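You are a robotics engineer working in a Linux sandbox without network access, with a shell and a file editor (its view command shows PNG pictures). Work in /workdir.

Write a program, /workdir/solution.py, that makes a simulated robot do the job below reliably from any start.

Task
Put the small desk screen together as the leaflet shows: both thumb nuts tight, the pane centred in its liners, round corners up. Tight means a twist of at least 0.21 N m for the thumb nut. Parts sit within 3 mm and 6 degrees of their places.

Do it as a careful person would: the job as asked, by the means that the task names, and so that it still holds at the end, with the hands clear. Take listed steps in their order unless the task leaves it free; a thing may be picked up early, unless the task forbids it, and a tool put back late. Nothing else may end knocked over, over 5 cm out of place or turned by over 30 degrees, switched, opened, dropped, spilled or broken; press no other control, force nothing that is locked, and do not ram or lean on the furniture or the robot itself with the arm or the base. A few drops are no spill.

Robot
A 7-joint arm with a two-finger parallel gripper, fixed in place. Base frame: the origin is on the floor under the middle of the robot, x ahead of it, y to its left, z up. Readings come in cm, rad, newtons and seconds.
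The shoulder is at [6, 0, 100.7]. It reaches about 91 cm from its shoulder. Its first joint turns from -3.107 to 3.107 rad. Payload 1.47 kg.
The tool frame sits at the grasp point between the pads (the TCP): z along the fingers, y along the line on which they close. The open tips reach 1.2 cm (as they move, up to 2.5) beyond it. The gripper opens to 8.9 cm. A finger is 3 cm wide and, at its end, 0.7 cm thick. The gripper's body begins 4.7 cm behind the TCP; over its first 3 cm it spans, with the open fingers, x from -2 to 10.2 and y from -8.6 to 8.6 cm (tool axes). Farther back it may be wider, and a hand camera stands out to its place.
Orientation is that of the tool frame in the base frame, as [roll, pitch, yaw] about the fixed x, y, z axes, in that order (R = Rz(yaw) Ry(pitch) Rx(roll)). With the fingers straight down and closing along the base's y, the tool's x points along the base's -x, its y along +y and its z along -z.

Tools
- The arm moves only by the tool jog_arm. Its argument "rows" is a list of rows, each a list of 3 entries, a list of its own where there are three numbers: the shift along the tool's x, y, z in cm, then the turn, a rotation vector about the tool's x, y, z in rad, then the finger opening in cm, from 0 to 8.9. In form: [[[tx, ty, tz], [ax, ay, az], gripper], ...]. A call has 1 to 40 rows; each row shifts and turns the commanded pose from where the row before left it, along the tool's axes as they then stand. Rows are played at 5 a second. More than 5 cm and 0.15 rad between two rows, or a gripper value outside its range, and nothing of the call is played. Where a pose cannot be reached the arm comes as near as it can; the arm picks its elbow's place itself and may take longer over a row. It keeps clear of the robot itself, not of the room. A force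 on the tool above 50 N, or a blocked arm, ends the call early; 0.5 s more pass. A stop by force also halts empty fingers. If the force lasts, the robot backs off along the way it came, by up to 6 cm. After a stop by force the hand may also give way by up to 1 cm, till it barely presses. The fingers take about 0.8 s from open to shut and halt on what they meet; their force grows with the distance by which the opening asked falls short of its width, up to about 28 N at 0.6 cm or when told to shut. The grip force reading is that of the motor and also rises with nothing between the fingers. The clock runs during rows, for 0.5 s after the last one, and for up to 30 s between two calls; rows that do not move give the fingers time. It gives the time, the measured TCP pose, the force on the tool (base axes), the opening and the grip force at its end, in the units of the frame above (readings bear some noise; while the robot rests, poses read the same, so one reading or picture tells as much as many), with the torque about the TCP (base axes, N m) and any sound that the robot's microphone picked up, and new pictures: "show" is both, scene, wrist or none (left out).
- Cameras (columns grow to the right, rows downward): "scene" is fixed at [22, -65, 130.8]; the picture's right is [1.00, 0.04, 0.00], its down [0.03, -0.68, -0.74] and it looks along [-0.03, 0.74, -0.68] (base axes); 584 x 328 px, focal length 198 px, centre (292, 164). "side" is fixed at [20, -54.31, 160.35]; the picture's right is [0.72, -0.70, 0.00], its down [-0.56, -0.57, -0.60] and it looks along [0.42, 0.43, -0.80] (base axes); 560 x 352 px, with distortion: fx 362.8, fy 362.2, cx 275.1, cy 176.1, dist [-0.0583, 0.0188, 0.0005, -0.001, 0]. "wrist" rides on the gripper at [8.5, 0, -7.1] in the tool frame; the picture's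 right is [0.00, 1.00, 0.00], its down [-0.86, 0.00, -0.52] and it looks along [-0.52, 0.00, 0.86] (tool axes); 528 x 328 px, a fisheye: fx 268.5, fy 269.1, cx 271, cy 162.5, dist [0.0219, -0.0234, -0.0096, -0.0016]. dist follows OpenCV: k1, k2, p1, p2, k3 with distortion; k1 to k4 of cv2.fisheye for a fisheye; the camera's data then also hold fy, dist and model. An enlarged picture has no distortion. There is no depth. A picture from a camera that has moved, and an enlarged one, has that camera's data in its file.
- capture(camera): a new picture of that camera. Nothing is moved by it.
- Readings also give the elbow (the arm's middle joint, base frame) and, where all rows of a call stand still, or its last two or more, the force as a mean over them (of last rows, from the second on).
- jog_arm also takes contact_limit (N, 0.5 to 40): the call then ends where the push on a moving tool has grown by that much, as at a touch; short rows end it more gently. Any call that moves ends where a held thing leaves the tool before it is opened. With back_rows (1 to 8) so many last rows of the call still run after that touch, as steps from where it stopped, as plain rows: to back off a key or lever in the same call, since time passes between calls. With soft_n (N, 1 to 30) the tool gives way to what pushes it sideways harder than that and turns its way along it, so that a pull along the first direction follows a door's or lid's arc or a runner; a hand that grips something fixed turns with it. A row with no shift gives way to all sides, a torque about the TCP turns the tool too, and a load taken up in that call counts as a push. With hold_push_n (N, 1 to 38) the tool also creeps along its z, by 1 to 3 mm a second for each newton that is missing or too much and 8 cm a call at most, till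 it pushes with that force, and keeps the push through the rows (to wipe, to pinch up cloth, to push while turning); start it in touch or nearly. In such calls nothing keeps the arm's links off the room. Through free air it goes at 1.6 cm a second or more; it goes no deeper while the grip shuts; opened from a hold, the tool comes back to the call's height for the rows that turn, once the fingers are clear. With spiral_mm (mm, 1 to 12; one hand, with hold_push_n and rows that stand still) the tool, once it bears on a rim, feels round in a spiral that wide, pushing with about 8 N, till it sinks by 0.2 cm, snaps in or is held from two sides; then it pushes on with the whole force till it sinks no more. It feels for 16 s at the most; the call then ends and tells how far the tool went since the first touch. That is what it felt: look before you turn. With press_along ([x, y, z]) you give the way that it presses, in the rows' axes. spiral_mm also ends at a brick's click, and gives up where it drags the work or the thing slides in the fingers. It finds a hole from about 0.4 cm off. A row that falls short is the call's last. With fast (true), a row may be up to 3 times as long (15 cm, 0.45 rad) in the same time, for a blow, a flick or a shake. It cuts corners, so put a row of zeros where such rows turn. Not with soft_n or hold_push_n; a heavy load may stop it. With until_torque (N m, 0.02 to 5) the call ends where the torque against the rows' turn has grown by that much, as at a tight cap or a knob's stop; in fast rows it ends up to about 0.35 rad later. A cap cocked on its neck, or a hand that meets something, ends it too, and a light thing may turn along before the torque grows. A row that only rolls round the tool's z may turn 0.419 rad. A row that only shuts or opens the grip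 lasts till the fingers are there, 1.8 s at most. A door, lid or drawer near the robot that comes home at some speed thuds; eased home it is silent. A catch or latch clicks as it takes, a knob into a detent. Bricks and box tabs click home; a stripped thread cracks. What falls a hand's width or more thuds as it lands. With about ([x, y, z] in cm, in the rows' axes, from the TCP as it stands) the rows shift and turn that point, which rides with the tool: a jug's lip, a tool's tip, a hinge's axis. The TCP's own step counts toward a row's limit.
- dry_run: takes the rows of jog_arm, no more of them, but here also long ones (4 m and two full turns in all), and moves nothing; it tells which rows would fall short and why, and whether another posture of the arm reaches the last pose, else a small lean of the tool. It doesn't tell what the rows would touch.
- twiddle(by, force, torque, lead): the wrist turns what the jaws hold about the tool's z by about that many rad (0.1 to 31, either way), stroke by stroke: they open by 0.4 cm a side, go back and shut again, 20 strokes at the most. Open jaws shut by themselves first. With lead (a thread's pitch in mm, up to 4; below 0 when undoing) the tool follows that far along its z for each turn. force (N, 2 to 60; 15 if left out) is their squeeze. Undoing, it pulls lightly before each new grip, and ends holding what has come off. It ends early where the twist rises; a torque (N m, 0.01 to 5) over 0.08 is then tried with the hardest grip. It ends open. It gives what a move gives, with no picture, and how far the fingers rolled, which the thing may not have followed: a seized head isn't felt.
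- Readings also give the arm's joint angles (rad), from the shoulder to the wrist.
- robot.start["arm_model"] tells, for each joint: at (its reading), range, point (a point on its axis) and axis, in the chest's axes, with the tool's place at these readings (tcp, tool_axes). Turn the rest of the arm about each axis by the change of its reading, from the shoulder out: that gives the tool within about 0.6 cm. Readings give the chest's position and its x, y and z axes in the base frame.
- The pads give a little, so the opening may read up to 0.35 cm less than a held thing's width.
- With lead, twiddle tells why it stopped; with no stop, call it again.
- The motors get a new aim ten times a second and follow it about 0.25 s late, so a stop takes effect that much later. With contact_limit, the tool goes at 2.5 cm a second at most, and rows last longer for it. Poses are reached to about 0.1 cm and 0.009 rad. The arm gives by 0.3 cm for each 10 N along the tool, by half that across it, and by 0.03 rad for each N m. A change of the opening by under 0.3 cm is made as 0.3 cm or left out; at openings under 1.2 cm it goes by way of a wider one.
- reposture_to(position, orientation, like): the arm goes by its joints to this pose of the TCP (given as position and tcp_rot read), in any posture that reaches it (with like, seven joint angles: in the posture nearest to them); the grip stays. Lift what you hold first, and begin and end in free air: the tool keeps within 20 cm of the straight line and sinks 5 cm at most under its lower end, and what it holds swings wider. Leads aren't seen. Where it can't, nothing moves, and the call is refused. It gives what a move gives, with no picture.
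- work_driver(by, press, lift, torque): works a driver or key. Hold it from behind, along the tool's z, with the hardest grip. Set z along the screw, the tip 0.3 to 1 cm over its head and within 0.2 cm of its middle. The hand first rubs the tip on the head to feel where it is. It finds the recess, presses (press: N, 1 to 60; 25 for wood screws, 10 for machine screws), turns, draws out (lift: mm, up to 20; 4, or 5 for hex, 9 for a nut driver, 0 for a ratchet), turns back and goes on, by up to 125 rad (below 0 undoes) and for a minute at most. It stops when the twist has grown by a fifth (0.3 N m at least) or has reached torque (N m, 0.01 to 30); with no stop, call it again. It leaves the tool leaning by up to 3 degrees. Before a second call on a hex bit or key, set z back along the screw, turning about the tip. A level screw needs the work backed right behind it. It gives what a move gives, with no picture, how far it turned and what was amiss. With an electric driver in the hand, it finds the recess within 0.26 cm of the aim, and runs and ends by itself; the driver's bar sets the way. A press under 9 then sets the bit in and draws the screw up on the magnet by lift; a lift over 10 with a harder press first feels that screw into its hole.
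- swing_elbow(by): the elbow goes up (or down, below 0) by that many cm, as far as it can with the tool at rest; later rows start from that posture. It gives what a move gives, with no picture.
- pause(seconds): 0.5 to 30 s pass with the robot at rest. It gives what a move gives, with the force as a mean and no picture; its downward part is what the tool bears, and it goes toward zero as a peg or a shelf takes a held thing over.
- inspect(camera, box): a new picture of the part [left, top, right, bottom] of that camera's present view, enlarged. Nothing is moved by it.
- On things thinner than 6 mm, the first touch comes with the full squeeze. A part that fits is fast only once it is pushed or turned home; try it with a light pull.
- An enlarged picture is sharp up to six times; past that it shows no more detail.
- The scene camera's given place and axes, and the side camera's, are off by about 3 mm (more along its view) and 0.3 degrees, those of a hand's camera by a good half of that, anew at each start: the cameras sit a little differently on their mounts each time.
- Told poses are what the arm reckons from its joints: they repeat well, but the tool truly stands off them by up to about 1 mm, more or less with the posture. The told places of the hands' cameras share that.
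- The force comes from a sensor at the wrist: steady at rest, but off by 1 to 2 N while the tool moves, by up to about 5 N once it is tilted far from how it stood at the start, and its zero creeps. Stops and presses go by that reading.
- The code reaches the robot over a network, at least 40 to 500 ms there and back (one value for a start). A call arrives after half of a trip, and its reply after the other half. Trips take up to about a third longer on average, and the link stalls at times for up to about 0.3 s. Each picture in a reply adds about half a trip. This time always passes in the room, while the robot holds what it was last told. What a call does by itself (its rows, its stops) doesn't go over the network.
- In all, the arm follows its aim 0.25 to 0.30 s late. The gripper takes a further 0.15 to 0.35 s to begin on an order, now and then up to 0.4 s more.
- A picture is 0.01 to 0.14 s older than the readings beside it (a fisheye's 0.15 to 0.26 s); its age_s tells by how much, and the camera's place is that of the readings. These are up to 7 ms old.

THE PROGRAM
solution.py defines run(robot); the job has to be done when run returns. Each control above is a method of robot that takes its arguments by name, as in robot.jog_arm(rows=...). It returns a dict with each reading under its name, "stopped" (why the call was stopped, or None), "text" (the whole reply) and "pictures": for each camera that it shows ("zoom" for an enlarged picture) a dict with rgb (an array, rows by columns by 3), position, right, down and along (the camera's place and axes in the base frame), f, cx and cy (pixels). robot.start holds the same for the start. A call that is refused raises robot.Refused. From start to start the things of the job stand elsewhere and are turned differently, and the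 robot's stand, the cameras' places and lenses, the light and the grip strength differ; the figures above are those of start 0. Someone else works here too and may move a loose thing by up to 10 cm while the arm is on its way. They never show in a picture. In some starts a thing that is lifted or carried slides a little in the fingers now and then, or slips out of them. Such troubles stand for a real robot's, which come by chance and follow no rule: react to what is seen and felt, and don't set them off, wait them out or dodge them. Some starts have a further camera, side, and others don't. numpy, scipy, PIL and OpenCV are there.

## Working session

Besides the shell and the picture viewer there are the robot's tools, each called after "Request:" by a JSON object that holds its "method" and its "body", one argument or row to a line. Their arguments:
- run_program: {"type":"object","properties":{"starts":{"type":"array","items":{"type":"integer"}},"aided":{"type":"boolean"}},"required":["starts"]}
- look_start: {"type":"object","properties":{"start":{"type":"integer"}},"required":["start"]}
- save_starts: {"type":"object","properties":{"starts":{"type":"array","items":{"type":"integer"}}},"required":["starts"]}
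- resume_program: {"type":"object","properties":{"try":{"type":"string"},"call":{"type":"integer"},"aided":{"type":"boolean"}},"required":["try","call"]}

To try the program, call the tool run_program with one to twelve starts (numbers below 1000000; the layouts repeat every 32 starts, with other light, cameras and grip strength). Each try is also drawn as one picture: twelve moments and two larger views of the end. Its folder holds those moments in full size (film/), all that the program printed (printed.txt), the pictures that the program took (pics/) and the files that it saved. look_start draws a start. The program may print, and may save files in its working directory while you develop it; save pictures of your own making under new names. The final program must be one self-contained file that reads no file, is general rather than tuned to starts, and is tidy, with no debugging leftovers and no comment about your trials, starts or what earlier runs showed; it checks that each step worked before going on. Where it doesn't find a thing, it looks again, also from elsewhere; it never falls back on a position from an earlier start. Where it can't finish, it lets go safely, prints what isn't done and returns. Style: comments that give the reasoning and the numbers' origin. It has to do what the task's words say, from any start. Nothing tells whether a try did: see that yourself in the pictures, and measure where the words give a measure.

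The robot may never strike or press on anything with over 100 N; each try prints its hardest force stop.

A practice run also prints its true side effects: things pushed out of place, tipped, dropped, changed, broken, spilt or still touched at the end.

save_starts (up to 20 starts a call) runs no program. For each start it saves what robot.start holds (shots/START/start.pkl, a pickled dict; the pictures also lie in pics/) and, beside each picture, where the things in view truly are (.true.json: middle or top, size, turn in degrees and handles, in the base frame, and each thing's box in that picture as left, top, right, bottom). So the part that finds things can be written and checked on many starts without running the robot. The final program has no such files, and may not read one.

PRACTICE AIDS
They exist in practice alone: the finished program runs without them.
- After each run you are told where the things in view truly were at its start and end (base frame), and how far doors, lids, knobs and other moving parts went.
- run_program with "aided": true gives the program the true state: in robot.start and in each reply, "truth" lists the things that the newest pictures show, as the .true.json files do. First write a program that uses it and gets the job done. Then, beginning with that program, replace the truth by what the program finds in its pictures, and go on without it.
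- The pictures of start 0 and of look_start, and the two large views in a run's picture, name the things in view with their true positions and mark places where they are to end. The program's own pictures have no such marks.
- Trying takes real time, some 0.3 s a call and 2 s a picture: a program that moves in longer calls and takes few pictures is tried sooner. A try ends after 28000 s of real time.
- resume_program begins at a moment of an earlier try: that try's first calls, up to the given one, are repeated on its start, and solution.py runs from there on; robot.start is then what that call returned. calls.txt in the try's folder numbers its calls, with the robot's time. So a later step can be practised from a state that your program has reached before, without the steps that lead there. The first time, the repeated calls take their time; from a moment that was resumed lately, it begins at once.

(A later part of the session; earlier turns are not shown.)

```bash
cd /workdir && cat src/e_job.py
```

```text
# ------------------------------------------------------------------ the job

# How a part can shift (cm) and turn (rad) in the fingers, in the tool's axes. The flat pads let it
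# turn about their closing line alone, which runs through the point PADS.
HELD = np.array([0.5, 0.03, 0.5, 0.008, 0.15, 0.008])
PADS = (0, 0, 1.5)
# What each part measures between the pads, where it is taken.
WIDTH = {CLAMP: 3.3, NUT: 2.8, LINER: 2.2, PANE: 0.6}
# A liner's home in its clamp, and the pane's on the plate.
POCKET = pose((0, SLOT_Y, SLOT_FLOOR))
PANE_HOME = pose((0, STUD_Y + SLOT_Y, PLATE_TOP + SLOT_FLOOR + LINER_FLOOR))
# Fingertips at the height LIPS on a liner stay 0.2 cm over the clamp when it is home. That is a weak
# hold, so it is taken deeper by PROUD, and let go that much early; it slides the rest by itself.
LIPS, PROUD = CLAMP_TOP - SLOT_FLOOR + 0.2, 0.8
# The studs are M8, of 1.25 mm pitch, and a nut comes to rest on one 0.75 cm above the flange.
THREAD, PITCH = 0.75, 0.125
TIGHT = 0.21  # N m, as the task says
# Where a part meets a rim it is tried on these rings round its place, across a slot first. Their step
# is about a part's play in its place, and the last is as wide as a measure can be off.
HOPS = [hop for k in (1, 2, 3) for hop in sorted(circle(0.1 * k, 0, n=4 * k), key=lambda hop: abs(hop[0]))]
# Where a fallen part is taken to be turned up: (point, bearing of the closing line, width), in its frame.
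HANDLES = {CLAMP: [((0, SLOT_Y, 2.4), 0, 3.3), ((0, SLOT_Y, 3.2), QUARTER, 3.6)],
           NUT: [((0, 0, z), a, 2.8) for z in (0.6, 1.1) for a in np.arange(12) * np.pi / 12],
           LINER: [((0, 0, 3.4), 0, 2.2), ((0, 0, 4.0), QUARTER, 1.9), ((0, 0, 1.0), 0, 2.2),
                   ((0, 0, 0.6), QUARTER, 1.35)]}


def pinch(shape, G):
    """What a shape measures between the pads, 3 cm wide, with the tool at G in its frame."""
    x, y, z = carry(inv(G), shape.points).T
    return 2 * abs(y[(abs(x) < 1.5) & (abs(z) < 2.4)]).max(initial=0)


class Hand:
    """Takes parts, puts them down and knows how they sit in the fingers."""

    def __init__(self, arm, scene):
        self.arm, self.scene = arm, scene
        self.width = 0.0
        self.source = None  # the tool's pose when it took the held part
        self.tried = []  # its poses that are not to be chosen again

    @property
    def hold(self):
        """The tool's pose in the frame of the part that it holds."""
        return self.scene.load.pose

    def fit_hold(self, picture, slide=0.0, freedom=1.0):
        """The held part's fit, as far as `slide` below where it should hang: its share and the hold."""
        shape, hold, tool = self.scene.load.shape, self.hold, self.arm.tool
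        loose, pitch = HELD * (freedom, 1, freedom, 1, freedom, 1), freedom * min(0.3 + slide / 4, 1)
        T, axes = tool @ inv(hold), abs(hold[:3, :3])
        slack = np.r_[axes @ loose[:3], axes @ loose[3:]]
        starts = [raised(swung(T, carry(tool, PADS), tool[:3, 1] * angle), -drop)
                  for drop in np.arange(0, slide + 0.01) for angle in grid([[1]], [pitch], 0.05)[:, 0]]
        fit = locate(PINCHED_LINER if shape is LINER else shape, starts, [picture],
                     grid(T[:3, :3].T, 1.8 * slack[:3], 0.15), 0.15, slack, 5, carry(hold, PADS))
        show('held', picture, (shape, fit))  # DEV
        return fit.share, inv(fit.pose) @ tool

    def check_hold(self):
        """Measures how the part sits in the fingers: it may have slid or turned between them."""
        arm, load = self.arm, self.scene.load
        if load.shape is PANE:
            self.check_pane_hold()
            return
        T = arm.tool @ inv(load.pose)
        picture = arm.picture(load.shape.frame(T, 1.2))
        share, hold = self.fit_hold(picture)
        if load.shape is LINER:
            # Black between dark fingers, it shows few edges: only a clear change is believed.
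            kept, _ = self.fit_hold(picture, freedom=0.05)
            if share < kept + 0.12:
                share, hold = max(share, kept), load.pose
        if share < VERY_SURE:
            slide = SLIDE[load.shape]
            share_slid, hold_slid = self.fit_hold(arm.picture(load.shape.frame(T, 1.2 + slide)), slide)
            if share_slid > share + 0.12:
                share, hold = share_slid, hold_slid
        if share < POSSIBLE:
            raise Trouble("the %s is not seen in the fingers" % load.shape.name)
        change = inv(load.pose) @ hold  # DEV
        log('   in hand change', change[:3, 3], np.degrees(rotvec(change)))  # DEV
        load.pose = hold

    def check_pane_hold(self):
        """Of the pane, the camera sees only the top edge, whose apparent width tells its height.

        That is tried step by step, and of equal fits the one with the least slide is believed.
        """
        arm, load = self.arm, self.scene.load
        if arm.width < WIDTH[PANE] / 2:
            raise Trouble("the pane is not in the fingers")
        picture = arm.picture(carry(arm.tool, box(-4, 9, -4, 4, -1, 3)))
        # This edge runs in front of the fingers, so they are not blanked out.
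        picture.mask[:] = 1
        fits = {drop: refine(PANE, raised(arm.tool @ inv(load.pose), -drop), [picture],
                             (0.01, 0.03, 0.01, 0.001, 0.001, 0.008), pivot=carry(load.pose, PADS))
                for drop in np.arange(-0.9, SLIDE[PANE], 0.15)}
        fit = fits[max(fits, key=lambda drop: fits[drop].share - 0.15 * abs(drop))]
        show('held', picture, (PANE, fit))  # DEV
        log('   in hand change', (inv(fit.pose) @ arm.tool - load.pose)[:3, 3])  # DEV
        if fit.share > VERY_SURE:
            load.pose = inv(fit.pose) @ arm.tool

    def take(self, shape, T, G, width):
        """Comes down on the part at T, with the tool at G in the part's frame, and shuts the fingers."""
        arm, tool = self.arm, T @ G
        self.tried.append(tool)
        # As nearly straight down as it can while the pads stay parallel to the part's faces.
        way = UP - tool[2, 1] * tool[:3, 1]
        arm.move(pose(way * (arm.aim[2, 3] - tool[2, 3]) / way[2]) @ tool)
        with contextlib.suppress(Trouble):
            arm.move(tool, guard=6)
        # A touch in the last millimetres is that of the tips on what the part lies on.
        if norm((arm.tool - tool)[:3, 3]) > 0.35:
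            raise Trouble("the fingers met something on the way to the %s" % shape.name)
        arm.grip(0)
        # The flat pads set the part square to the hand and midway between them.
        hold = G @ pose((inv(tool) @ arm.tool)[:3, 3] * (1, 0, 1))
        self.width, self.source, self.scene.load = width, arm.tool, Thing(shape, hold)
        # The pads give by up to 0.35 cm.
        if abs(arm.width - width) > 0.4:
            self.let_go(0)
            raise Trouble("the %s is not between the fingers" % shape.name)
        self.tried.pop()

    def strain(self, tool, opening, thing=None):
        """How ill a pose suits to take `thing` or put a part down. Less than 0.6 cm of room counts
        most, then that it failed before; the last joint's ends of travel count least."""
        again = sum(norm((tool - other)[:3, 3]) < 0.5 and norm(rotvec(inv(tool) @ other)) < 0.3
                    for other in self.tried)
        return (2 * max(0, 0.6 - self.scene.room(tool, opening, thing)) + 0.4 * again
                + 0.3 * (not self.scene.in_front(tool)) + 0.05 * abs(np.cos(self.arm.wind(tool) / 2)))

    def let_go(self, rise):
        arm, scene = self.arm, self.scene
        if not scene.placed:
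            scene.last_place[scene.load.shape] = carry(arm.tool @ inv(self.hold), scene.load.shape.middle)
        scene.load = None
        arm.grip(max(self.width, arm.width) + 1.0)
        arm.rise(rise)

    def set_down(self, tool):
        """Lowers the held part, with the tool at about that pose, until it rests, and lets go."""
        arm = self.arm
        with contextlib.suppress(Trouble):
            self.scene.travel(arm.within_reach(raised(tool, 1.5 + SLIDE[self.scene.load.shape]), 0.3))
        arm.feel(max(0, arm.aim[2, 3] - tool[2, 3]) + 1, 4)
        self.let_go(7)

    def put_back(self):
        """Brings the held part back: the pane into its rack, any other to a free spot."""
        scene, shape = self.scene, self.scene.load.shape
        if shape is not PANE:
            self.arm.unwind()
        self.arm.rise(5, guard=20)
        if shape is PANE:
            # The rack's slots are 3 cm deep.
            self.swing(self.source)
            self.lower(scene.pane.pose, 3, 1.3, gap=1.2)
            self.let_go(7)
            return
        scene.survey_tray()
        rest = shape.lying(rotvec(self.source @ inv(self.hold)))
        options = [(drawback + self.strain(T @ self.hold, OPEN), T @ self.hold)
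                   for drawback, T in scene.free_poses(shape, [rest]) if self.arm.reaches(T @ self.hold, 7)]
        # Its old place is the last resort, as something else may lie there by now.
        self.set_down(min(options, key=lambda option: option[0], default=(0, self.source))[1])

    def fetch(self, shape, grasps, clear):
        """Takes a loose part. `grasps` are (cost, tool pose in the part's frame) pairs.

        The hand stops `clear` above it for a last look, as someone may have moved it.
        """
        arm, scene = self.arm, self.scene
        opening = WIDTH[shape] + 1.2
        for _ in range(5):
            things = scene.loose_ones(shape)
            options = [(cost + self.strain(thing.pose @ G, opening, thing), thing, G)
                       for thing in things for cost, G in grasps if arm.reaches(thing.pose @ G, clear + 1)]
            _, thing, G = min(options, key=lambda option: option[0], default=(0, things[0], None))
            # One that has fallen over goes first, as does one that no grasp gets at.
            if lean(things[0].pose) > 0.25:
                self.turn_up(things[0])
            elif G is None or scene.room(thing.pose @ G, opening, thing) < -0.15:
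                self.turn_up(thing)
            else:
                break
        else:
            raise Trouble("the %s cannot be stood up within reach" % shape.name)
        arm.opening = opening
        scene.travel(raised(thing.pose @ G, clear))
        picture = scene.picture(shape.frame(thing.pose, 1.5))
        starts = turned(shape, thing.pose, [0] if shape is NUT else [-0.1, 0, 0.1])
        fit = locate(shape, starts, [picture], grid(picture.sight_axes(thing.pose), (1, 1, 0.5), 0.2), 0.2,
                     (1, 1, 0.1, 0.004, 0.004, 0.001 if shape is NUT else 0.2))
        if fit.share < SURE:
            fit = tilt_to_fit(shape, thing.pose, [picture], 0.15)
        show(shape.name, picture, (shape, fit))  # DEV
        scene.forget(thing)
        if fit.share < SURE or lean(fit.pose) > 0.35:
            raise Trouble("the %s is not where it was seen" % shape.name)
        self.take(shape, fit.pose, G, WIDTH[shape])
        arm.rise(1.0, guard=12)

    def turn_up(self, thing):
        """Stands a part up on a free spot; where that takes two moves, this is the first."""
        arm, scene, shape = self.arm, self.scene, thing.shape
        scene.forget(thing)
        G, goal = self.plan_turn(thing)
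        log('   turn up', ps(thing.pose), 'tool', ps(thing.pose @ G), '->', ps(goal @ G))  # DEV
        arm.opening = pinch(shape, G) + 1.4
        scene.travel(arm.within_reach(raised(thing.pose @ G, 5), 0.4))
        self.take(shape, thing.pose, G, pinch(shape, G))
        arm.rise(shape.radius + 2, guard=12)
        self.tried.append(goal @ G)
        self.set_down(goal @ G)

    def plan_turn(self, thing):
        """A grasp for a fallen part and a pose to put it down in, turned about the closing line.

        The hand can't lie flat on the desk, so it leans one way to take the part and the other way to
        put it down. Best is a grasp that leans little and has the handle deep between the pads.
        """
        arm, shape = self.arm, thing.shape

        def over_floor(T, G, width, fall=0.0):
            floor = lowest(shape, T) - fall
            return (lowest(fingers(width), T @ G) > floor + 0.2 and lowest(BODY, T @ G) > floor + 1.2
                    and abs((T @ G)[2, 1]) < 0.6)

        def cost(T, G):
            """The hand leans best across the arm: along it, it needs more reach or a stretched wrist."""
            tool = T @ G
            if not arm.reaches(tool, 6):
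                return np.inf
            along = tool[:2, 2] @ (np.cos(arm.bearing(tool)), np.sin(arm.bearing(tool)))
            return self.strain(tool, pinch(shape, G) + 1.4) + 0.5 * abs(along) + abs(tool[2, 1])

        def plan(rest):
            goals = self.scene.free_poses(shape, turned(shape, rest, np.arange(8) * np.pi / 4))
            options = []
            for (point, bearing, width), side, tilt, aside, depth in itertools.product(
                    HANDLES[shape], (QUARTER, -QUARTER), np.arange(0, FULL, 0.07), (-0.9, 0, 0.9), (0.3, 0.6, 1)):
                G = grasp(point, bearing + side, width, tilt) @ pose((aside, 0, depth))
                # The nut is so low that a leaning finger meets the desk first, and it falls the rest.
                if (over_floor(thing.pose, G, width) and over_floor(rest, G, width, 1.2 * (shape is NUT))
                        and pinch(shape, G) < width + 1):
                    steep = max((T @ G)[2, 2] for T in (thing.pose, rest))
                    options.append((cost(thing.pose, G) + 1.5 * steep - min(depth, 1.5 - abs(aside)), G))
            for total, G in sorted(options, key=lambda option: option[0])[:12]:
                costs = [cost(T, G) + drawback for drawback, T in goals]
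                if total + min(costs, default=np.inf) < np.inf:
                    return self.scene.room(thing.pose @ G, pinch(shape, G) + 1.4), G, goals[np.argmin(costs)][1]
            return None

        # Upright if there is room for that grasp, else any other way first; failing that, the least cramped.
        plans = []
        for rest, _ in RESTS[shape]:
            plans += filter(None, [plan(rest)])
            if plans and plans[-1][0] > -0.15:
                break
        if not plans:
            raise Trouble("the fallen %s cannot be turned up" % shape.name)
        return max(plans, key=lambda plan: plan[0])[1:]

    def swing(self, goal):
        """Carries the pane to above `goal`, so far in front of the leaflet that its ends can swing round."""
        arm = self.arm
        # The liners stand 8.2 cm over the desk, and the rack less.
        height = DESK + 9 + SLIDE[PANE] + self.hold[2, 3]
        ends = [arm.within_reach(raised(T, height - T[2, 3]), 0.8) for T in (arm.aim, goal)]
        front = self.scene.backdrop - PANE_HALF - 1
        arm.move(ends[1], via=[pose((min(0, front - T[0, 3]), 0, 0)) @ T for T in ends])

    def two_views(self, hover, aside, points, blockers=()):
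        """Pictures of a place from both sides of a hovering pose, with the hand turned as it will
< truncated lines 281-436 >
....03)) for roll in (0, -0.08, 0.08)}
        roll = max(fits, key=lambda roll: fits[roll].share)
        show('placed', picture, (CLAMP, fits[roll]))  # DEV
        log('   rolls', {r: round(f.share, 2) for r, f in fits.items()})  # DEV
        log('   PLACED off', ps(inv(home) @ fits[roll].pose))  # DEV
        picture.blockers.append((CLAMP, fits[roll].pose))
        plate = fit_near(PLATE, self.scene.plate, [picture], carry(seat, 2 * UP))
        self.require(fits[roll].share > 0.6 and plate.share > LIKELY)
        if not roll:
            return True
        # Lifted clear of the rib, it is turned about the stud toward its low side, less each time.
        self.take_again(home, WIDTH[CLAMP] + 1.8)
        turn = -np.sign(roll) * 0.02 * 0.7 ** (self.scene.placed.mends - 1)
        arm.rise(0.5, guard=12)
        arm.move(swung(arm.aim, home[:3, 3], UP * turn), guard=10)
        arm.feel(1.5, 5)
        self.scene.placed.pose = home @ pose(turn=UP * turn)
        self.hand.let_go(0)
        return False

    # ---- 2: a thumb nut on each stud

    def put_nut(self, seat):
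        scene, hand = self.scene, self.hand
        # Down to the collar; in a tight spot higher up, or with the pads off its middle.
        hand.fetch(NUT, [(t + 0.4 * (z + abs(x)), pose(turn=UP * side) @ grasp((x, 0, z + t), 0, WIDTH[NUT], t))
                         for side in np.arange(12) * np.pi / 6 for t in (0, 0.1, 0.2)
                         for x, z in ((0, 0.35), (0, 0.8), (-0.8, 0.35), (0.8, 0.35))], 3.5)
        clamp = scene.plate @ seat
        # The nut is round, so the hand is free to turn its camera to the robot's side, off the leaflet.
        side = -QUARTER if clamp[0, 1] > 0 else QUARTER
        scene.load.pose = pose(turn=UP * (side - np.arctan2(hand.hold[1, 0], hand.hold[0, 0]))) @ hand.hold
        pictures = hand.two_views(raised(clamp @ hand.hold, 7.2), 3, carry(clamp, box(-3.5, 3.5, -3, 3, 0, 2.5)))
        clamp = measure(CLAMP, clamp, pictures, UP)
        for picture in pictures:
            picture.blockers.append((CLAMP, raised(clamp, -0.25)))
        stud = measure(STUD, clamp, pictures, 2 * UP, span=0.15, turn=0.001)
        hand.lower(raised(stud, FLANGE + THREAD), STUD_TOP - FLANGE - THREAD, 0.3)
        self.release(raised(stud, FLANGE))

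    def check_nut(self, _):
        """Turns the nut until it is tight, and looks that it is down on the flange."""
        placed = self.scene.placed
        clamp = (CLAMP, raised(placed.pose, -FLANGE - 0.25))
        placed.pose[:2, 3] = self.fit_placed(clamp)[:2, 3]
        tight = self.screw_down()
        self.fit_placed(clamp)
        if tight and placed.height < 0.3:
            return True
        # One that spins without going down never took the thread; one that jams is undone by a turn.
        self.require(tight or placed.height < THREAD - 0.15)
        if tight:
            self.twiddle(-FULL, 2 * TIGHT)
        return False

    def screw_down(self):
        """True once the twist has risen to TIGHT, within twice the turns that the thread needs.

        It goes stroke by stroke, so that each begins on the stud's axis, at the nut's height, and with
        the camera on the robot's side.
        """
        stroke = 1.8
        needed = THREAD / PITCH * FULL / stroke
        for count in range(int(2 * needed)):
            # A tenth more to be safe, unless that is never reached: a grip of 20 N slips at about 0.25 N m.
            torque = TIGHT * (1.1 if count < 1.5 * needed else 1)
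            stopped = self.twiddle(stroke, torque)
            if stopped and "twist" not in stopped:
                raise Trouble("the nut was not turned: %s" % stopped)
            if stopped:
                # Once more: a grip across the knurl's corners brings a twist of its own.
                self.twiddle(stroke, torque)
                return True
        return False

    def twiddle(self, angle, torque):
        """Turns the nut by its disc, and tells why that ended early, if it did."""
        arm, placed = self.arm, self.scene.placed
        base = placed.pose[:3, 3] + UP * min(placed.height, THREAD)
        # The stroke lies next to the nearer end of the last joint's travel, 0.3 rad short of it.
        wind = 2.1 if arm.wind(arm.tool) < np.pi else FULL - 0.3
        tool = grasp(base + 0.7 * UP, arm.bearing(placed.pose) + np.pi + wind, WIDTH[NUT])
        tool = arm.leaning(tool, base, 0)
        arm.opening = WIDTH[NUT] + 1
        if norm((tool - arm.aim)[:3, 3]) > 1.5:
            self.scene.travel(tool, wind)
        else:
            arm.move(tool, wind=wind)
        # A firm squeeze: pads that slip on the knurl would hide the rising twist.
        reply = arm.note(self.robot.twiddle(by=angle, lead=np.sign(angle) * 10 * PITCH, force=25, torque=torque))
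        arm.aim = arm.tool.copy()
        placed.height = max(0.0, placed.height - angle / FULL * PITCH)
        return reply["stopped"]

    # ---- 3: a liner in each clamp

    def put_liner(self, seat):
        arm, scene, hand = self.arm, self.scene, self.hand
        clamp = scene.plate @ seat
        # By its ends, with the camera on the robot's side; leaning only if the reach needs it.
        side = -QUARTER if clamp[0, 1] > 0 else QUARTER
        tilt = next((t for t in np.arange(0, 0.4, 0.02)
                     if arm.reaches(clamp @ POCKET @ grasp((0, 0, LIPS), side, WIDTH[LINER], t), 3.5)), 0.4)
        # The pads are 1.2 cm wider than the liner, so in a tight spot they can sit off its middle.
        hand.fetch(LINER, [(t - tilt + 0.3 * abs(y), grasp((0, y, LIPS - PROUD + 1.3 * t), way, WIDTH[LINER], t))
                           for way in (-QUARTER, QUARTER) for t in tilt + np.arange(0, 0.2, 0.04)
                           for y in (0, -0.8, 0.8)], 4)
        if hand.hold[1, 0] * side < 0:
            scene.load.pose = pose(turn=UP * np.pi) @ hand.hold
        entry = CLAMP_TOP - SLOT_FLOOR
        pictures = hand.two_views(raised(clamp @ POCKET @ hand.hold, entry + SLIDE[LINER] + 0.8), 3.2,
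                                  carry(clamp, box(-2.5, 2.5, 2, 8.5, 1, 7)), [(NUT, raised(clamp, FLANGE))])
        clamp = measure(CLAMP, clamp, pictures, (0, SLOT_Y, 6))
        home = raised(hand.lower(raised(clamp @ POCKET, PROUD), entry - PROUD, 0.4), -PROUD)
        scene.load.pose = raised(hand.hold, LIPS - lowest(fingers(WIDTH[LINER]), hand.hold))
        self.release(home)

    def check_liner(self, _):
        """A liner that still stands proud is taken by its lips and pushed home."""
        placed = self.scene.placed
        self.fit_placed((CLAMP, placed.pose @ inv(POCKET)))
        if placed.height < 0.22:
            return True
        self.take_again(raised(placed.pose, placed.height), WIDTH[LINER] + 1.2)
        self.arm.feel(placed.height + 0.8, 15)
        self.hand.let_go(0)
        return False

    # ---- 4: the pane into the liners

    def plan_pane(self, T):
        """A grasp for the pane, which stands at T, and the way round in which it goes onto the plate.

        It is taken by the middle of its top edge, as deep as the hand's body allows. Where the reach needs
        it the hand leans along the edge, away from its bulky camera side; at 0.8 rad the tips still hold 2.5 cm.
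        """
        arm, options = self.arm, []
        for tilt, side, way in itertools.product(np.arange(0, 0.81, 0.04), (0, np.pi), (0, np.pi)):
            depth = min(lowest(BODY, grasp((0, 0, 0), 0, WIDTH[PANE], -tilt)) - 1.2, 5.0)
            # The pads' middle, 2 cm above the tips, stays over the centre of gravity.
            G = grasp((2 * np.tan(tilt) * np.cos(side), 0, PANE_TOP - depth), side, WIDTH[PANE], -tilt)
            seat = PANE_HOME @ pose(turn=UP * way)
            ends = [T @ G, self.scene.plate @ seat @ G]
            short = max(0, 1 - min(arm.spare(raised(tool, 5.5)) for tool in ends))
            # Reach counts most, then an upright hand, then a short turn well within the last joint's range.
            winds = np.array([arm.wind(tool) for tool in ends])
            options.append((2 * short + tilt + 0.05 * (np.ptp(winds) + abs(winds - np.pi).max()), G, seat))
        return min(options, key=lambda option: option[0])[1:]

    def fetch_pane(self):
        """Lifts the pane out of its rack, and returns its seat on the plate."""
        arm, scene = self.arm, self.scene
        T = scene.find_again(PANE, scene.pane.pose)
        scene.pane = Thing(PANE, T)
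        G, seat = self.plan_pane(T)
        # A last look from just above it and a little to one side, where the camera sees its face.
        arm.opening = 3.5
        hover = raised(T @ G, PANE_TOP + 1 - lowest(fingers(3.5), G))
        scene.travel(arm.within_reach(max((hover @ pose((0, y, 0)) for y in (-2.5, 2.5)), key=arm.spare), 0.4))
        picture = scene.picture()
        fit = locate(PANE, turned(PANE, T, (-0.02, 0, 0.02)), [picture], grid([T[:3, 1]], [0.6], 0.2), 0.2,
                     (0.03, 0.5, 0.1, 0.02, 0.004, 0.03))
        show('pane_near', picture, (PANE, fit))  # DEV
        log('   vs expected', ps(inv(T) @ fit.pose), 'tilt', np.degrees(np.pi - lean(G)))  # DEV
        if fit.share < LIKELY:
            raise Trouble("the pane is not where it was")
        scene.pane = Thing(PANE, fit.pose)
        self.hand.take(PANE, fit.pose, G, WIDTH[PANE])
        # Out of the slots, and on past the grasp's depth: if it slips, it stays in the rack.
        arm.move(raised(arm.aim, 4.5), guard=15)
        arm.rise(4)
        return seat

    def put_pane(self, _):
        scene, hand = self.scene, self.hand
        seat = self.fetch_pane()
        holders = joined("pair of clamps", scene.mounted)
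        hand.swing(scene.plate @ seat @ hand.hold)
        pictures = hand.two_views(self.arm.aim, 4.5, holders.frame(scene.plate, 1))
        scene.plate = measure(holders, scene.plate, pictures, carry(PANE_HOME, 3 * UP))
        # The wide gap allows for a pane that hangs a few degrees askew, which the camera can't see.
        home = hand.lower(scene.plate @ seat, LINER_TOP - LINER_FLOOR, 1.3, gap=1.2)
        self.arm.feel(1.5, 7)
        scene.pane = Thing(PANE, home)
        self.release(home, 7)

    def check_pane(self, _):
        """Measures the pane against the plate in one picture from the side, and centres it if need be."""
        arm, scene, home = self.arm, self.scene, self.scene.placed.pose
        scene.view(carry(home, 5 * UP), 36, scene.facing(home), 0.8)
        picture = scene.picture(np.vstack([PANE.frame(home, 2), PLATE.frame(scene.plate, 1)]),
                                [(joined("holders", scene.mounted), scene.plate)])
        fit = locate(PANE, [home], [picture], grid(home[:3, [0, 2]].T, (3, 1), 0.3), 0.3,
                     (3, 0.2, 0.5, 0.02, 0.03, 0.01))
        show('pane_in', picture, (PANE, fit))  # DEV
        self.require(fit.share > SURE)
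        picture.blockers[0] = (PANE, fit.pose)
        plate = measure(scene.assembly(), scene.plate, [picture], PANE_HOME[:3, 3])
        off = inv(home) @ scene.plate @ inv(plate) @ fit.pose
        log('   PANE off', ps(off), np.degrees(rotvec(off)))  # DEV
        # Half of the 0.3 cm that is allowed; the other half is for the error of this measure.
        if abs(off[0, 3]) < 0.15 and off[2, 3] + STUD_X * abs(off[2, 0]) < 0.3:
            return True
        self.take_again(home @ pose((off[0, 3] / 2, 0, 0)), 3.5)
        arm.rise(0.6, guard=15)
        arm.move(pose(-off[0, 3] * home[:3, 0]) @ arm.aim, guard=10)
        arm.feel(1.6 + max(0, off[2, 3]), 8 + 2 * scene.placed.mends)
        self.hand.let_go(7)
        return False

    # ---- the whole

    def empty_hand(self):
        """Puts a part that is still held back, and lifts the open hand."""
        arm, scene, hand = self.arm, self.scene, self.hand
        if scene.load and (scene.placed or arm.grip(0) < 0.3):
            hand.let_go(0)
        if scene.load:
            hand.put_back()
        arm.grip(arm.width + 1)
        arm.rise(6)

    def recover(self):
        """Gets back to a known state: an empty hand, and the plate and the tray seen anew."""
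        scene = self.scene
        self.empty_hand()
        before, scene.plate = scene.plate, scene.find_again(scene.assembly(), scene.plate)
        if scene.placed and norm((scene.plate - before)[:3, 3]) > 0.4:
            scene.placed.pose = scene.plate @ inv(before) @ scene.placed.pose
        if not scene.placed and len(scene.mounted) < 3 * len(SEATS):
            scene.survey_tray()

    def carry_out(self, put, check, seat):
        """Does one step until its check is passed."""
        trouble, tries = None, 10
        while tries > 0:
            tries -= 1
            try:
                if trouble:
                    self.recover()
                    trouble = None
                if not self.scene.placed:
                    put(seat)
                if check(seat):
                    self.scene.placed = None
                    return
            except Trouble as error:
                print("Trouble: %s." % error)
                log(self.arm.reply['text'].replace('\n', ' | '))  # DEV
                trouble = error
                # A search of the whole desk is worth one repeat, no more.
                tries -= 4 * isinstance(error, Lost)
        raise trouble or Trouble("the part could not be made to sit right")

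    def steps(self):
        """(name, put, check, seat, what is then mounted on the seat) in the leaflet's order."""
        kinds = ((self.put_clamp, self.check_clamp, CLAMP, np.eye(4)),
                 (self.put_nut, self.check_nut, NUT, pose(UP * FLANGE)),
                 (self.put_liner, self.check_liner, LINER, POCKET))
        return [("%s %d" % (shape.name, k + 1), put, check, seat, [(shape, seat @ place)])
                for put, check, shape, place in kinds for k, seat in enumerate(self.scene.seats)
                ] + [("pane", self.put_pane, self.check_pane, None, [])]

    def stop_safely(self):
        arm = self.arm
        try:
            self.empty_hand()
        except (Trouble, self.robot.Refused):
            # The part can't be brought back: it is lowered until it rests, and left there.
            if self.scene.load:
                arm.feel(15, 5)
            arm.grip(OPEN)
            arm.rise(8)


def run(robot):
    job = Job(robot)
    steps = job.steps()
    try:
        job.scene.survey()
        steps = job.steps()
        steps = dev_stage(job, steps)  # DEV
        while steps:
            _, put, check, seat, mounted = steps[0]
            job.carry_out(put, check, seat)
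            job.scene.mounted += mounted
            steps.pop(0)
        print("The screen is put together.")
    except (Trouble, robot.Refused) as error:
        print("Stopped: %s. Not done: %s." % (error, ", ".join(step[0] for step in steps)))
        with contextlib.suppress(Trouble, robot.Refused):
            job.stop_safely()
```

```bash
cd /workdir && sed -n 280,437p src/e_job.py
```

```text
        """Pictures of a place from both sides of a hovering pose, with the hand turned as it will
        be when it puts the part in: the camera's error is then the same for part and place."""
        pictures = []
        for side in (1, -1):
            T = self.arm.within_reach(hover @ pose((0, side * aside, 0)), 0.4)
            if pictures:
                self.arm.move(T)
            else:
                self.scene.travel(T)
            pictures.append(self.scene.picture(points, blockers))
        return pictures

    def lower(self, home, entry, within, gap=0.6):
        """Puts the held part in at `home`, or a hop beside it, and returns the place where it went in.

        It begins to engage `entry` above its home, and is lined up `gap` above that. It counts as in
        once it meets firm ground `within` cm of its height there.
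        """
        arm, places, deepest = self.arm, [home], np.inf
        for _ in HOPS:
            place = places.pop(0)
            # Anew each time: a touch on a rim can turn the part between the pads.
            self.check_hold()
            goal = arm.leaning(place @ self.hold, place[:3, 3], entry + gap + 0.25)
            arm.move(arm.within_reach(raised(goal, max(arm.aim[2, 3] - goal[2, 3], entry + gap)), 0.3))
            arm.settle(raised(goal, entry + gap), inv(self.hold)[:3, 3])
            left = self.sink(goal, entry)
            if 0.4 < left < within:
                # The hand also gets lower while the part only gives way between the pads.
                self.check_hold()
                left = (arm.tool @ inv(self.hold))[2, 3] - place[2, 3]
            log('  HOP', (inv(home) @ place)[:2, 3], 'left', left)  # DEV
            if left < within:
                return place
            if left < deepest - 0.25:
                # It got past one rim and has met the next: the search goes on from here.
                places, deepest = [place @ pose(hop) for hop in HOPS], left
            arm.rise(max(gap, entry + gap - left), guard=20)
        raise Trouble("the %s does not go in" % self.scene.load.shape.name)

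    def sink(self, goal, entry):
        """Feels the tool down to `goal` for as long as it gains, and returns the height that is left."""
        arm = self.arm
        # 4 N finds a rim gently. Farther in there is friction to overcome, most of all on the rubber.
        firm = 12 if self.scene.load.shape in (LINER, PANE) else 6
        before, left = np.inf, arm.tool[2, 3] - goal[2, 3]
        while left > 0.2 and before - left > 0.12:
            arm.feel(left + 0.5, 4 if left > entry - 0.8 else firm)
            before, left = left, arm.tool[2, 3] - goal[2, 3]
            log('TOUCH left', left, arm.force)  # DEV
        return left


def fit_near(shape, T, pictures, pivot, span=0.6, turn=0.03):
    """The fit of a thing that should stand within `span` cm and `turn` rad of T."""
    fit = locate(shape, [T], pictures, grid(np.eye(3), (span, span, min(span, 0.31)), 0.15), 0.15,
                 (span, span, 0.3, 0.004, 0.004, turn), pivot=pivot)
    for picture in pictures: show('at_' + shape.name, picture, (shape, fit))  # DEV
    log('   vs expected', ps(inv(T) @ fit.pose))  # DEV
    return fit


def measure(shape, T, pictures, pivot, **spread):
    """The pose from that fit, if the thing is still there."""
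    fit = fit_near(shape, T, pictures, pivot, **spread)
    if fit.share < POSSIBLE:
        raise Trouble("the %s is not where it was" % shape.name)
    return fit.pose


class Placed(Thing):
    """A part that was put in: its pose is its home, `hold` the grasp that put it there."""

    def __init__(self, shape, home, hold):
        super().__init__(shape, home)
        self.hold, self.mends = hold, 0
        self.height = 0.0  # how far it still has to go down


class Job:
    """The leaflet's steps. Each has a `put` that brings the part in, and a `check` that tells
    whether it sits right, and mends what it can if it doesn't."""

    def __init__(self, robot):
        self.robot = robot
        self.arm = Arm(robot)
        self.scene = Scene(self.arm)
        self.hand = Hand(self.arm, self.scene)

    def release(self, home, rise=0):
        self.scene.placed = Placed(self.scene.load.shape, home, self.hand.hold)
        self.hand.let_go(rise)

    def look_at_placed(self, height, blockers=()):
        """A picture of the placed part from `height` above the pose in which the hand left it."""
        arm, placed = self.arm, self.scene.placed
        arm.opening = WIDTH[placed.shape] + 1
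        tool = placed.pose @ placed.hold
        if norm((tool - arm.aim)[:2, 3]) < 1.5:
            arm.rise(tool[2, 3] + height - arm.aim[2, 3])
        else:
            self.scene.travel(arm.within_reach(raised(tool, height), 0.4))
        return self.scene.picture(placed.shape.frame(placed.pose, 1.5), blockers)

    def fit_placed(self, blocker):
        """Looks at the placed part beside `blocker`, and notes its place and its height over its home."""
        placed = self.scene.placed
        shape, home = placed.shape, placed.pose
        picture = self.look_at_placed(3.5, [blocker])
        span, turn = (0.61, 0.001) if shape is NUT else (0.46, 0.05)
        fit = locate(shape, [raised(home, h) for h in np.arange(-0.15, 1.6, 0.15)], [picture],
                     grid(LEVEL, (span, span), 0.15), 0.15, (0.3, 0.3, 1, 0.02, 0.02, turn))
        show('placed', picture, (shape, fit))  # DEV
        log('   PLACED off', ps(inv(home) @ fit.pose))  # DEV
        self.require(fit.share > 0.6)
        placed.height = max(0.0, fit.pose[2, 3] - home[2, 3])
        return fit.pose

    def require(self, in_place):
        """A placed part that isn't in its place counts as a loose one again, to be looked for."""
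        if not in_place:
            placed, self.scene.placed = self.scene.placed, None
            self.scene.last_place[placed.shape] = placed.middle
            raise Trouble("the %s is not in its place" % placed.shape.name)

    def take_again(self, T, opening):
        """Takes the placed part, which stands at T, as it was held before."""
        arm, placed = self.arm, self.scene.placed
        placed.mends += 1
        arm.grip(opening)
        tool = arm.leaning(T @ placed.hold, T[:3, 3], 1)
        if norm((tool - arm.aim)[:2, 3]) > 2:
            self.scene.travel(arm.within_reach(raised(tool, 6), 0.4))
        self.hand.take(placed.shape, T, inv(T) @ tool, WIDTH[placed.shape])

    # ---- 1: a clamp over each stud, between the ribs

    def put_clamp(self, seat):
        arm, scene, hand = self.arm, self.scene, self.hand
        # By the block under the slot, with the camera over the hole; leaning only if the reach needs it.
        grasps = [(abs(t), grasp((0, 5.7, 0.9 + 1.2 * abs(t)), -QUARTER, WIDTH[CLAMP], t))
                  for t in np.arange(-0.2, 0.5, 0.02)]
        hand.fetch(CLAMP, [g for g in grasps if arm.reaches(scene.plate @ seat @ g[1], 3.7)], 6)
        place = scene.plate @ seat
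        hover = raised(place @ hand.hold, STUD_TOP + SLIDE[CLAMP] + 0.8)
        pictures = hand.two_views(hover, 3.5, carry(place, box(-4, 4, -3, 9, 0, 3)))
        scene.plate = measure(PLATE, scene.plate, pictures, carry(seat, 2 * UP))
        # With 1 cm of the stud in its hole, it slides the rest of the way by itself.
        self.release(hand.lower(scene.plate @ seat, STUD_TOP, 1.2))

    def check_clamp(self, seat):
        """The ribs leave the clamp 0.15 cm a side. With one edge on a rib it is rolled by 0.08 rad."""
        arm, home = self.arm, self.scene.placed.pose
        picture = self.look_at_placed(6.5)
        shifts = grid(picture.sight_axes(home), (0.31, 0.31, 0.5), 0.15)
        fits = {roll: locate(CLAMP, [home @ pose(UP * 1.7 * abs(roll), (0, roll, 0))], [picture], shifts, 0.15,
                             (0.3, 0.3, 0.3, 0.01, 0.01, 0.03)) for roll in (0, -0.08, 0.08)}
        roll = max(fits, key=lambda roll: fits[roll].share)
```

```bash
cd /workdir && cat src/d_scene.py
```

```text
# ------------------------------------------------------------------ finding things

DESK = 75.0  # a standard desk's height
# How far a fit may stray from its start (cm, rad): a thing on a level top, and one that may lie askew.
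RESTING = (2, 2, 0.25, 0.004, 0.004, 0.3)
FALLEN = (1, 1, 0.5, 0.08, 0.08, 0.3)
# Shares of an outline that lie on edges: a right fit has 0.8 to 1, a chance one seldom over 0.65.
# From very near even a bevel counts as a missed edge, so there a low share has to do.
POSSIBLE, LIKELY, SURE, VERY_SURE = 0.45, 0.55, 0.68, 0.78
# How far a part may slide down between the pads. A small part is carried with that and 0.8 cm more of
# room under it, the whole depth of its grasp: if it slips, it is out of the fingers before it lands,
# and drags nothing along. The pane is allowed half of its grasp's depth.
SLIDE = {CLAMP: 5.0, NUT: 0.6, LINER: 1.0, PANE: 2.5}


class Thing:
    def __init__(self, shape, T):
        self.shape, self.pose = shape, T
        self.middle = carry(T, shape.middle)


def search_step(shape):
    """The scan's step for a small part: about as wide as the gaps between its edges."""
    return 0.6 if shape is CLAMP else 0.3


class Scene:
    """What is known of the desk, and the ways to look at it and to move over it."""

    def __init__(self, arm):
        self.arm = arm
        self.plate = self.tray = self.pane = None
        self.backdrop = np.inf
        self.seats = SEATS
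        self.loose = []
        self.mounted = []  # (shape, pose on the plate)
        self.placed = None  # a part that was put in and has yet to pass its check
        self.load = None  # its pose is that of the tool in the held part's frame
        self.last_place = {}  # for each shape, where such a part was last missed or let go

    def assembly(self):
        return joined(PLATE.name, [(PLATE, np.eye(4))] + self.mounted)

    def unmounted(self):
        held = self.load is not None and self.load.shape is PANE
        return [thing for thing in (*self.loose, self.placed, None if held else self.pane) if thing]

    def known(self):
        things = self.unmounted()
        if self.plate is not None:
            things += [Thing(shape, self.plate @ T) for shape, T in [(PLATE, np.eye(4))] + self.mounted]
            things.append(Thing(RIM, self.tray))
        return things

    def free_poses(self, shape, rests):
        """(drawback, pose) pairs for a part in one of its `rests`, on the tray or on the desk toward the plate.

        Best are those with 3 cm of room all round, and near the robot, where it can take the part in any way.
        """
        between = (self.tray[:3, 3] + self.plate[:3, 3]) / 2 - (5, 0, 0)
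        spots = np.vstack([carry(self.tray, grid(LEVEL, (6, 6), 3)), between + grid(LEVEL, (8, 16), 4)])
        spots[:, 2] = self.tray[2, 3]
        for thing in self.known():
            spots = spots[thing.shape.distance(carry(inv(thing.pose), spots)) > 2.5]
        spots[:, 2] -= TRAY_FLOOR * (TRAY.distance(carry(inv(self.tray), spots)) > 1)
        poses = [pose(spot) @ rest for spot in spots for rest in rests]
        gaps = [self.gap([(shape, T)]) for T in poses]
        return [(0.3 * max(0, 3 - gap) + 0.02 * norm(T[:3, 3] - self.arm.shoulder), T)
                for gap, T in zip(gaps, poses) if gap > 1]

    # ---- moving about

    def hand(self, tool, opening):
        """The shapes that move with the tool, each with its pose; a load also where it may slide to."""
        shapes = [(fingers(round(opening, 1)), tool), (BODY, tool)]
        if self.load:
            shape, T = self.load.shape, tool @ inv(self.load.pose)
            shapes += [(shape, T), (shape, raised(T, -SLIDE[shape]))]
        return shapes

    def gap(self, parts, but=None):
        """Distance from (shape, pose) pairs, which lie within 25 cm of the first, to the nearest known thing."""
        points = [carry(thing.pose, thing.shape.points[::3]) for thing in self.known()
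                  if thing is not but and norm(thing.middle - parts[0][1][:3, 3]) < thing.shape.radius + 25]
        if not points:
            return np.inf
        return min(shape.distance(carry(inv(T), np.vstack(points))).min() for shape, T in parts)

    def room(self, tool, opening, but=None):
        """That distance for the hand at this pose, with its load."""
        return self.gap(self.hand(tool, opening), but)

    def in_front(self, tool):
        """Whether the hand stays clear of the leaflet and the other things behind the work."""
        return carry(tool, BODY.corners)[:, 0].max() < self.backdrop

    def travel(self, goal, wind=None):
        """Goes to `goal` up, across and down.

        A load is carried as low as the things on the way allow, where a fall harms least: 2 cm clears
        the tray's rim and the plate, 4 cm the studs, 9.5 cm the clamps with their liners, 22.5 cm the pane.
        """
        arm = self.arm
        if not self.load:
            arm.unwind()
        for height in (2, 4, 6, 9.5, 22.5) if self.load else (9.5, 22.5):
            ends = []
            for T in (arm.aim, goal):
                low = min(lowest(*part) for part in self.hand(T, arm.width))
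                ends.append(arm.within_reach(raised(T, max(0, DESK + height - low)), 0.4))
            if min(self.room(T, arm.width) for T in arm.path(*ends, 2.0, wind)) > 0.8:
                break
        if self.load: log('   carry at', height)  # DEV
        if norm(ends[0][:3, 3] - arm.aim[:3, 3]) > 0.3:
            arm.move(ends[0])
        arm.move(ends[1], wind=wind)
        if norm(ends[1][:3, 3] - goal[:3, 3]) > 0.1:
            arm.move(goal, guard=8)

    def view(self, target, distance, side=None, slant=0.0, aside=0.0):
        """Aims the camera at `target` from the bearing `side`, `slant` off the vertical, then steps `aside`.

        It looks from nearer to the robot where that is out of reach, from farther out where the wrist
        would meet the robot's own base, and from higher where there is no room.
        """
        arm = self.arm
        if not self.load:
            # The fingers show in the picture: they are kept out of the target's way.
            arm.opening = 1.5 if aside else OPEN
        outward = arm.bearing(pose(target))
        way = pose(turn=UP * (outward if side is None else side))
        eye = target + carry(way, (distance * np.sin(slant), 0, distance * np.cos(slant)))
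        outside = np.array([np.cos(outward), np.sin(outward), 0])
        if side is None:
            eye = eye + outside * max(0, 40 - (eye - arm.shoulder) @ outside)
        for _ in range(60):
            along = (target - eye) / norm(target - eye)
            right = np.cross(along, way[:3, 0])
            right /= norm(right)
            camera = pose(eye)
            camera[:3, :3] = np.c_[right, np.cross(along, right), along]
            tool = camera @ pose((aside, 0, 0)) @ inv(arm.mount)
            if arm.spare(tool) < 1.0:
                eye = eye - outside - 0.3 * UP
            elif min(self.room(tool, opening) for opening in (arm.opening, OPEN)) < 2.0:
                eye = eye + 2 * UP
            else:
                break
        self.travel(tool)

    def picture(self, points=None, blockers=()):
        """A picture, with what the hand holds among the things that hide others."""
        return self.arm.picture(points, [*blockers, *self.hand(self.arm.tool, OPEN)[2:3]])

    # ---- the big things

    def sweep(self, first):
        """Wide pictures of the places `first`, then of the desk within reach, each with its middle.

        Some look across from the side, since the upright pane is only a line from above.
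        """
        views = [(place, None) for place in first]
        for bearing, across in ((0, 0), (-0.65, 1), (0.5, 0), (-0.4, 0), (0.6, -1), (-0.9, 1), (0, 1), (0.9, 0)):
            place = self.arm.shoulder + (70 if across else 57) * np.array([np.cos(bearing), np.sin(bearing), 0])
            views.append((place, bearing + across * 2.2 if across else None))
        for place, side in views:
            target = np.r_[place[:2], DESK]
            if side is None:
                self.view(target, 42)
            else:
                self.view(target + 6 * UP, 42, side, 0.65)
            yield target, self.picture()

    def find_big(self, shapes, first=()):
        """Poses of big things; each is found in a wide picture and confirmed from another place."""
        found = {}
        for target, wide in self.sweep(first):
            for shape in shapes:
                if shape in found:
                    continue
                turns = np.pi if shape in (TRAY, PANE) else FULL
                # The pane's rack holds it 1.2 cm over the desk, and the plate has 0.2 cm feet.
                rest = pose(UP * {PANE: 1.2, TRAY: 0}.get(shape, 0.2))
                fit = search(shape, [rest], [wide], target, (28, 34), 1.5, turns, RESTING, 6)[0]
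                show(shape.name, wide, (shape, fit))  # DEV
                if fit.share > SURE:
                    fit = self.confirm(shape, fit.pose)
                    if fit.share > VERY_SURE:
                        found[shape] = fit.pose
            if len(found) == len(shapes):
                return [found[shape] for shape in shapes]
        raise Lost("not found: " + ", ".join(shape.name for shape in shapes if shape not in found))

    def facing(self, T):
        """The bearing of that side of an upright pane which is turned to the robot's front."""
        front = np.r_[self.arm.shoulder[:2] + (30, 0), 0] - T[:3, 3]
        return heading(T) + QUARTER * np.sign(T[:2, 1] @ front[:2])

    def confirm(self, shape, T):
        """The fit of a big thing near the pose T, in a closer picture."""
        if shape is PANE:
            self.view(carry(T, shape.middle), 34, self.facing(T), 0.7)
        else:
            self.view(carry(T, shape.middle), 33)
        picture = self.picture(shape.frame(T, 1.5),
                               [(thing.shape, thing.pose) for thing in self.unmounted() if thing.shape is not shape])
        starts = turned(shape, T, [-0.04, 0, 0.04] + [np.pi] * (shape not in (TRAY, PANE)))
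        axes = picture.sight_axes(T)
        fit = locate(shape, starts, [picture], grid(axes, (1.7, 1.7, 0.9), 0.4), 0.4, RESTING)
        # A finer pass gets off a fit that has taken an edge for its neighbour.
        fine = locate(shape, [fit.pose], [picture], grid(axes, (0.7, 0.7, 1.3), 0.2), 0.2, RESTING)
        if fine.share > fit.share + 0.03:
            fit = fine
        show(shape.name, picture, (shape, fit))  # DEV
        return fit

    def find_again(self, shape, T):
        """The pose of a big thing that stood at T and may have been moved since."""
        fit = self.confirm(shape, T)
        return fit.pose if fit.share > VERY_SURE else self.find_big([shape], [T[:3, 3]] * (shape is not PANE))[0]

    def survey(self):
        """Sets the camera right, and finds the plate, the pane, and the tray with the small parts."""
        if not any(self.arm.calibrate() for _ in self.sweep(())):
            raise Trouble("the camera does not show the fingers")
        self.plate, tray, pane = self.find_big([PLATE, TRAY, PANE])
        self.pane = Thing(PANE, pane)
        # The leaflet is propped up a hand's width behind the plate, which is 12 cm deep.
        self.backdrop = self.plate[0, 3] + 14
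        # The seat farther from the tray comes first, so that no clamp is carried over the other.
        self.seats = sorted(SEATS, key=lambda seat: -norm((self.plate @ seat - tray)[:2, 3]))
        self.last_place = dict.fromkeys(RESTS, tray[:3, 3])
        self.survey_tray(tray)

    def survey_tray(self, tray=None):
        """Finds the parts that stand on the tray, and first the tray itself unless its pose is given."""
        if tray is None:
            self.loose = [thing for thing in self.loose
                          if TRAY.distance(carry(inv(self.tray), [thing.pose[:3, 3]]))[0] > 1]
            tray = self.find_again(TRAY, raised(self.tray, -TRAY_FLOOR))
        # The plate's small details tell the desk's height better than the rim does.
        self.tray = flat(*tray[:2, 3], self.plate[2, 3] - 0.2 + TRAY_FLOOR, heading(tray))
        self.view(self.tray[:3, 3], 30)
        picture = self.picture(TRAY.frame(self.tray, 1))
        for shape, ((upright, period), *_) in RESTS.items():
            if self.missing(shape):
                fits = search(shape, [upright], [picture], self.tray[:3, 3], (14, 14), search_step(shape), period,
                              RESTING)
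                show(shape.name, picture, *[(shape, f) for f in fits[:2]])  # DEV
                for thing in (Thing(shape, fit.pose) for fit in fits if fit.share > VERY_SURE):
                    # One that was just missed or dropped may not stand upright: a hunt looks closer.
                    doubtful = norm((thing.middle - self.last_place[shape])[:2]) < 2.5
                    if self.missing(shape) and self.is_new(shape, thing.pose) and not doubtful:
                        self.loose.append(thing)

    def missing(self, shape):
        """How many of the two parts of this shape are not accounted for."""
        return 2 - sum(thing.shape is shape for thing in (*self.known(), self.load) if thing)

    # ---- small parts that were moved or have fallen

    def loose_ones(self, shape):
        """The loose parts of a shape, fallen ones first. Any that is missing is looked for: it may lie in the way."""
        for _ in range(self.missing(shape)):
            if not self.hunt(shape):
                break
        things = [thing for thing in self.loose if thing.shape is shape]
        if not things:
            raise Lost("no %s was found" % shape.name)
        return sorted(things, key=lambda thing: -lean(thing.pose))

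    def forget(self, thing):
        """Strikes a loose part off the list; if it goes missing, the search starts at its place."""
        self.loose.remove(thing)
        self.last_place[thing.shape] = thing.middle

    def hunt(self, shape):
        """Looks for a missing part and lists it among the loose ones. True if it was found.

        A liner's few straight edges match those of a clamp and its shadow by chance, so a middling
        fit of one counts only if no better one turns up.
        """
        examined, fits = [], []
        for share, place in self.sightings(shape):
            # A place is examined anew only for a clearly better sighting.
            if all(norm((place - other)[:2]) > 2 or share > before + 0.1 for before, other in examined):
                examined.append((share, place))
                fits += [fit for fit in self.examine(shape, place) if fit.share > SURE]
                if any(shape is not LINER or fit.share > VERY_SURE for fit in fits):
                    break
        if fits:
            T = max(fits, key=lambda fit: fit.share).pose
            # So small a lean is the fit's own error.
            self.loose.append(Thing(shape, flat(*T[:3, 3], heading(T)) if lean(T) < 0.06 else T))
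        return bool(fits)

    def sightings(self, shape):
        """(share, place) pairs where a part may lie: its last place, then whatever looks like it in views
        of 28 cm squares round there, of the tray and the plate, and farther and farther off."""
        near = self.last_place[shape]
        yield POSSIBLE, near
        rings = [near + circle(radius, 0, n=n) for radius, n in ((18, 5), (36, 9))]
        for x, y, _ in (near, self.tray[:3, 3], self.plate[:3, 3], *rings[0], *rings[1]):
            centre = np.array([x, y, self.tray[2, 3]])
            if not self.on_desk(centre):
                continue
            self.view(centre, 30)
            picture = self.picture(centre + box(-14, 14, -14, 14, 0, 1))
            for thing in self.known():
                picture.ignore(thing.shape, thing.pose)
            for rests in (RESTS[shape][:1], RESTS[shape][1:]):
                fits = self.unknown(shape, [picture], centre, 14, rests)
                show('hunt', picture, *[(shape, f) for f in fits[:2]])  # DEV
                yield from ((fit.share, carry(fit.pose, shape.middle)) for fit in fits[:2] if fit.share > LIKELY)

    def unknown(self, shape, pictures, centre, span, rests):
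        """Fits round `centre` that are not those of known things, the best first."""
        for picture in pictures:
            picture.keep_to(shape)
        fits = [fit for rest, period in rests for fit in search(
            shape, [rest], pictures, centre, (span, span), search_step(shape), period, FALLEN, 2 + span // 2)]
        return sorted((fit for fit in fits if self.is_new(shape, fit.pose)), key=lambda fit: -fit.share)

    def on_desk(self, point):
        """Whether a point is over the work area, the strip of 36 cm between the desk's edge and the leaflet."""
        return self.backdrop - 36 < point[0] < self.backdrop + 3 and point[2] > self.tray[2, 3] - 1.2

    def is_new(self, shape, T):
        """Whether a part could lie at T: on the desk, not in a known thing, nor on the edges of its twin."""
        for thing in self.known():
            margin, most = (0.5, 0.4) if thing.shape is shape else (-0.3, 0.15)
            if np.mean(thing.shape.distance(carry(inv(thing.pose) @ T, shape.points)) < margin) > most:
                return False
        return self.on_desk(np.r_[carry(T, shape.middle)[:2], lowest(shape, T)])

    def examine(self, shape, place):
        """Fits within 4 cm of a place, in close pictures from the left and the right.

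        The two views tell the height, too: the part may lie on the desk, the tray, the plate or a
        clamp's flange, or stand on a stud or in a slot.
        """
        centre = np.r_[place[:2], self.tray[2, 3]]
        near = [(thing.shape, thing.pose) for thing in self.known()
                if thing.shape in SLIDE and norm(thing.middle - centre) < 12]
        pictures = []
        for aside in (7, -7):
            # The hand is turned alike for both, so that the camera's error is the same in them.
            self.view(centre + UP, 23, aside=aside)
            reach = 4 + shape.radius
            pictures.append(self.picture(centre + box(-reach, reach, -reach, reach, 0, 4), near))
        rests = [(raised(rest, height), period) for rest, period in RESTS[shape] for height in (-0.1, 0.7)]
        if norm((centre - self.plate[:3, 3])[:2]) < PLATE.radius:
            upright, period = RESTS[shape][0]
            rests += [(raised(upright, height), period) for height in (1.4, 2.1, 3.2, 5.0, 6.2)]
        fits = self.unknown(shape, pictures, centre, 4, rests)
        if fits and fits[0].share < VERY_SURE:
            tilted = [tilt_to_fit(shape, fit.pose, pictures, search_step(shape) / 2) for fit in fits[:5]]
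            fits += [fit for fit in tilted if self.is_new(shape, fit.pose)]
        for picture in pictures: show('examine', picture, *[(shape, f) for f in sorted(fits, key=lambda f: -f.share)[:1]])  # DEV
        return fits
```

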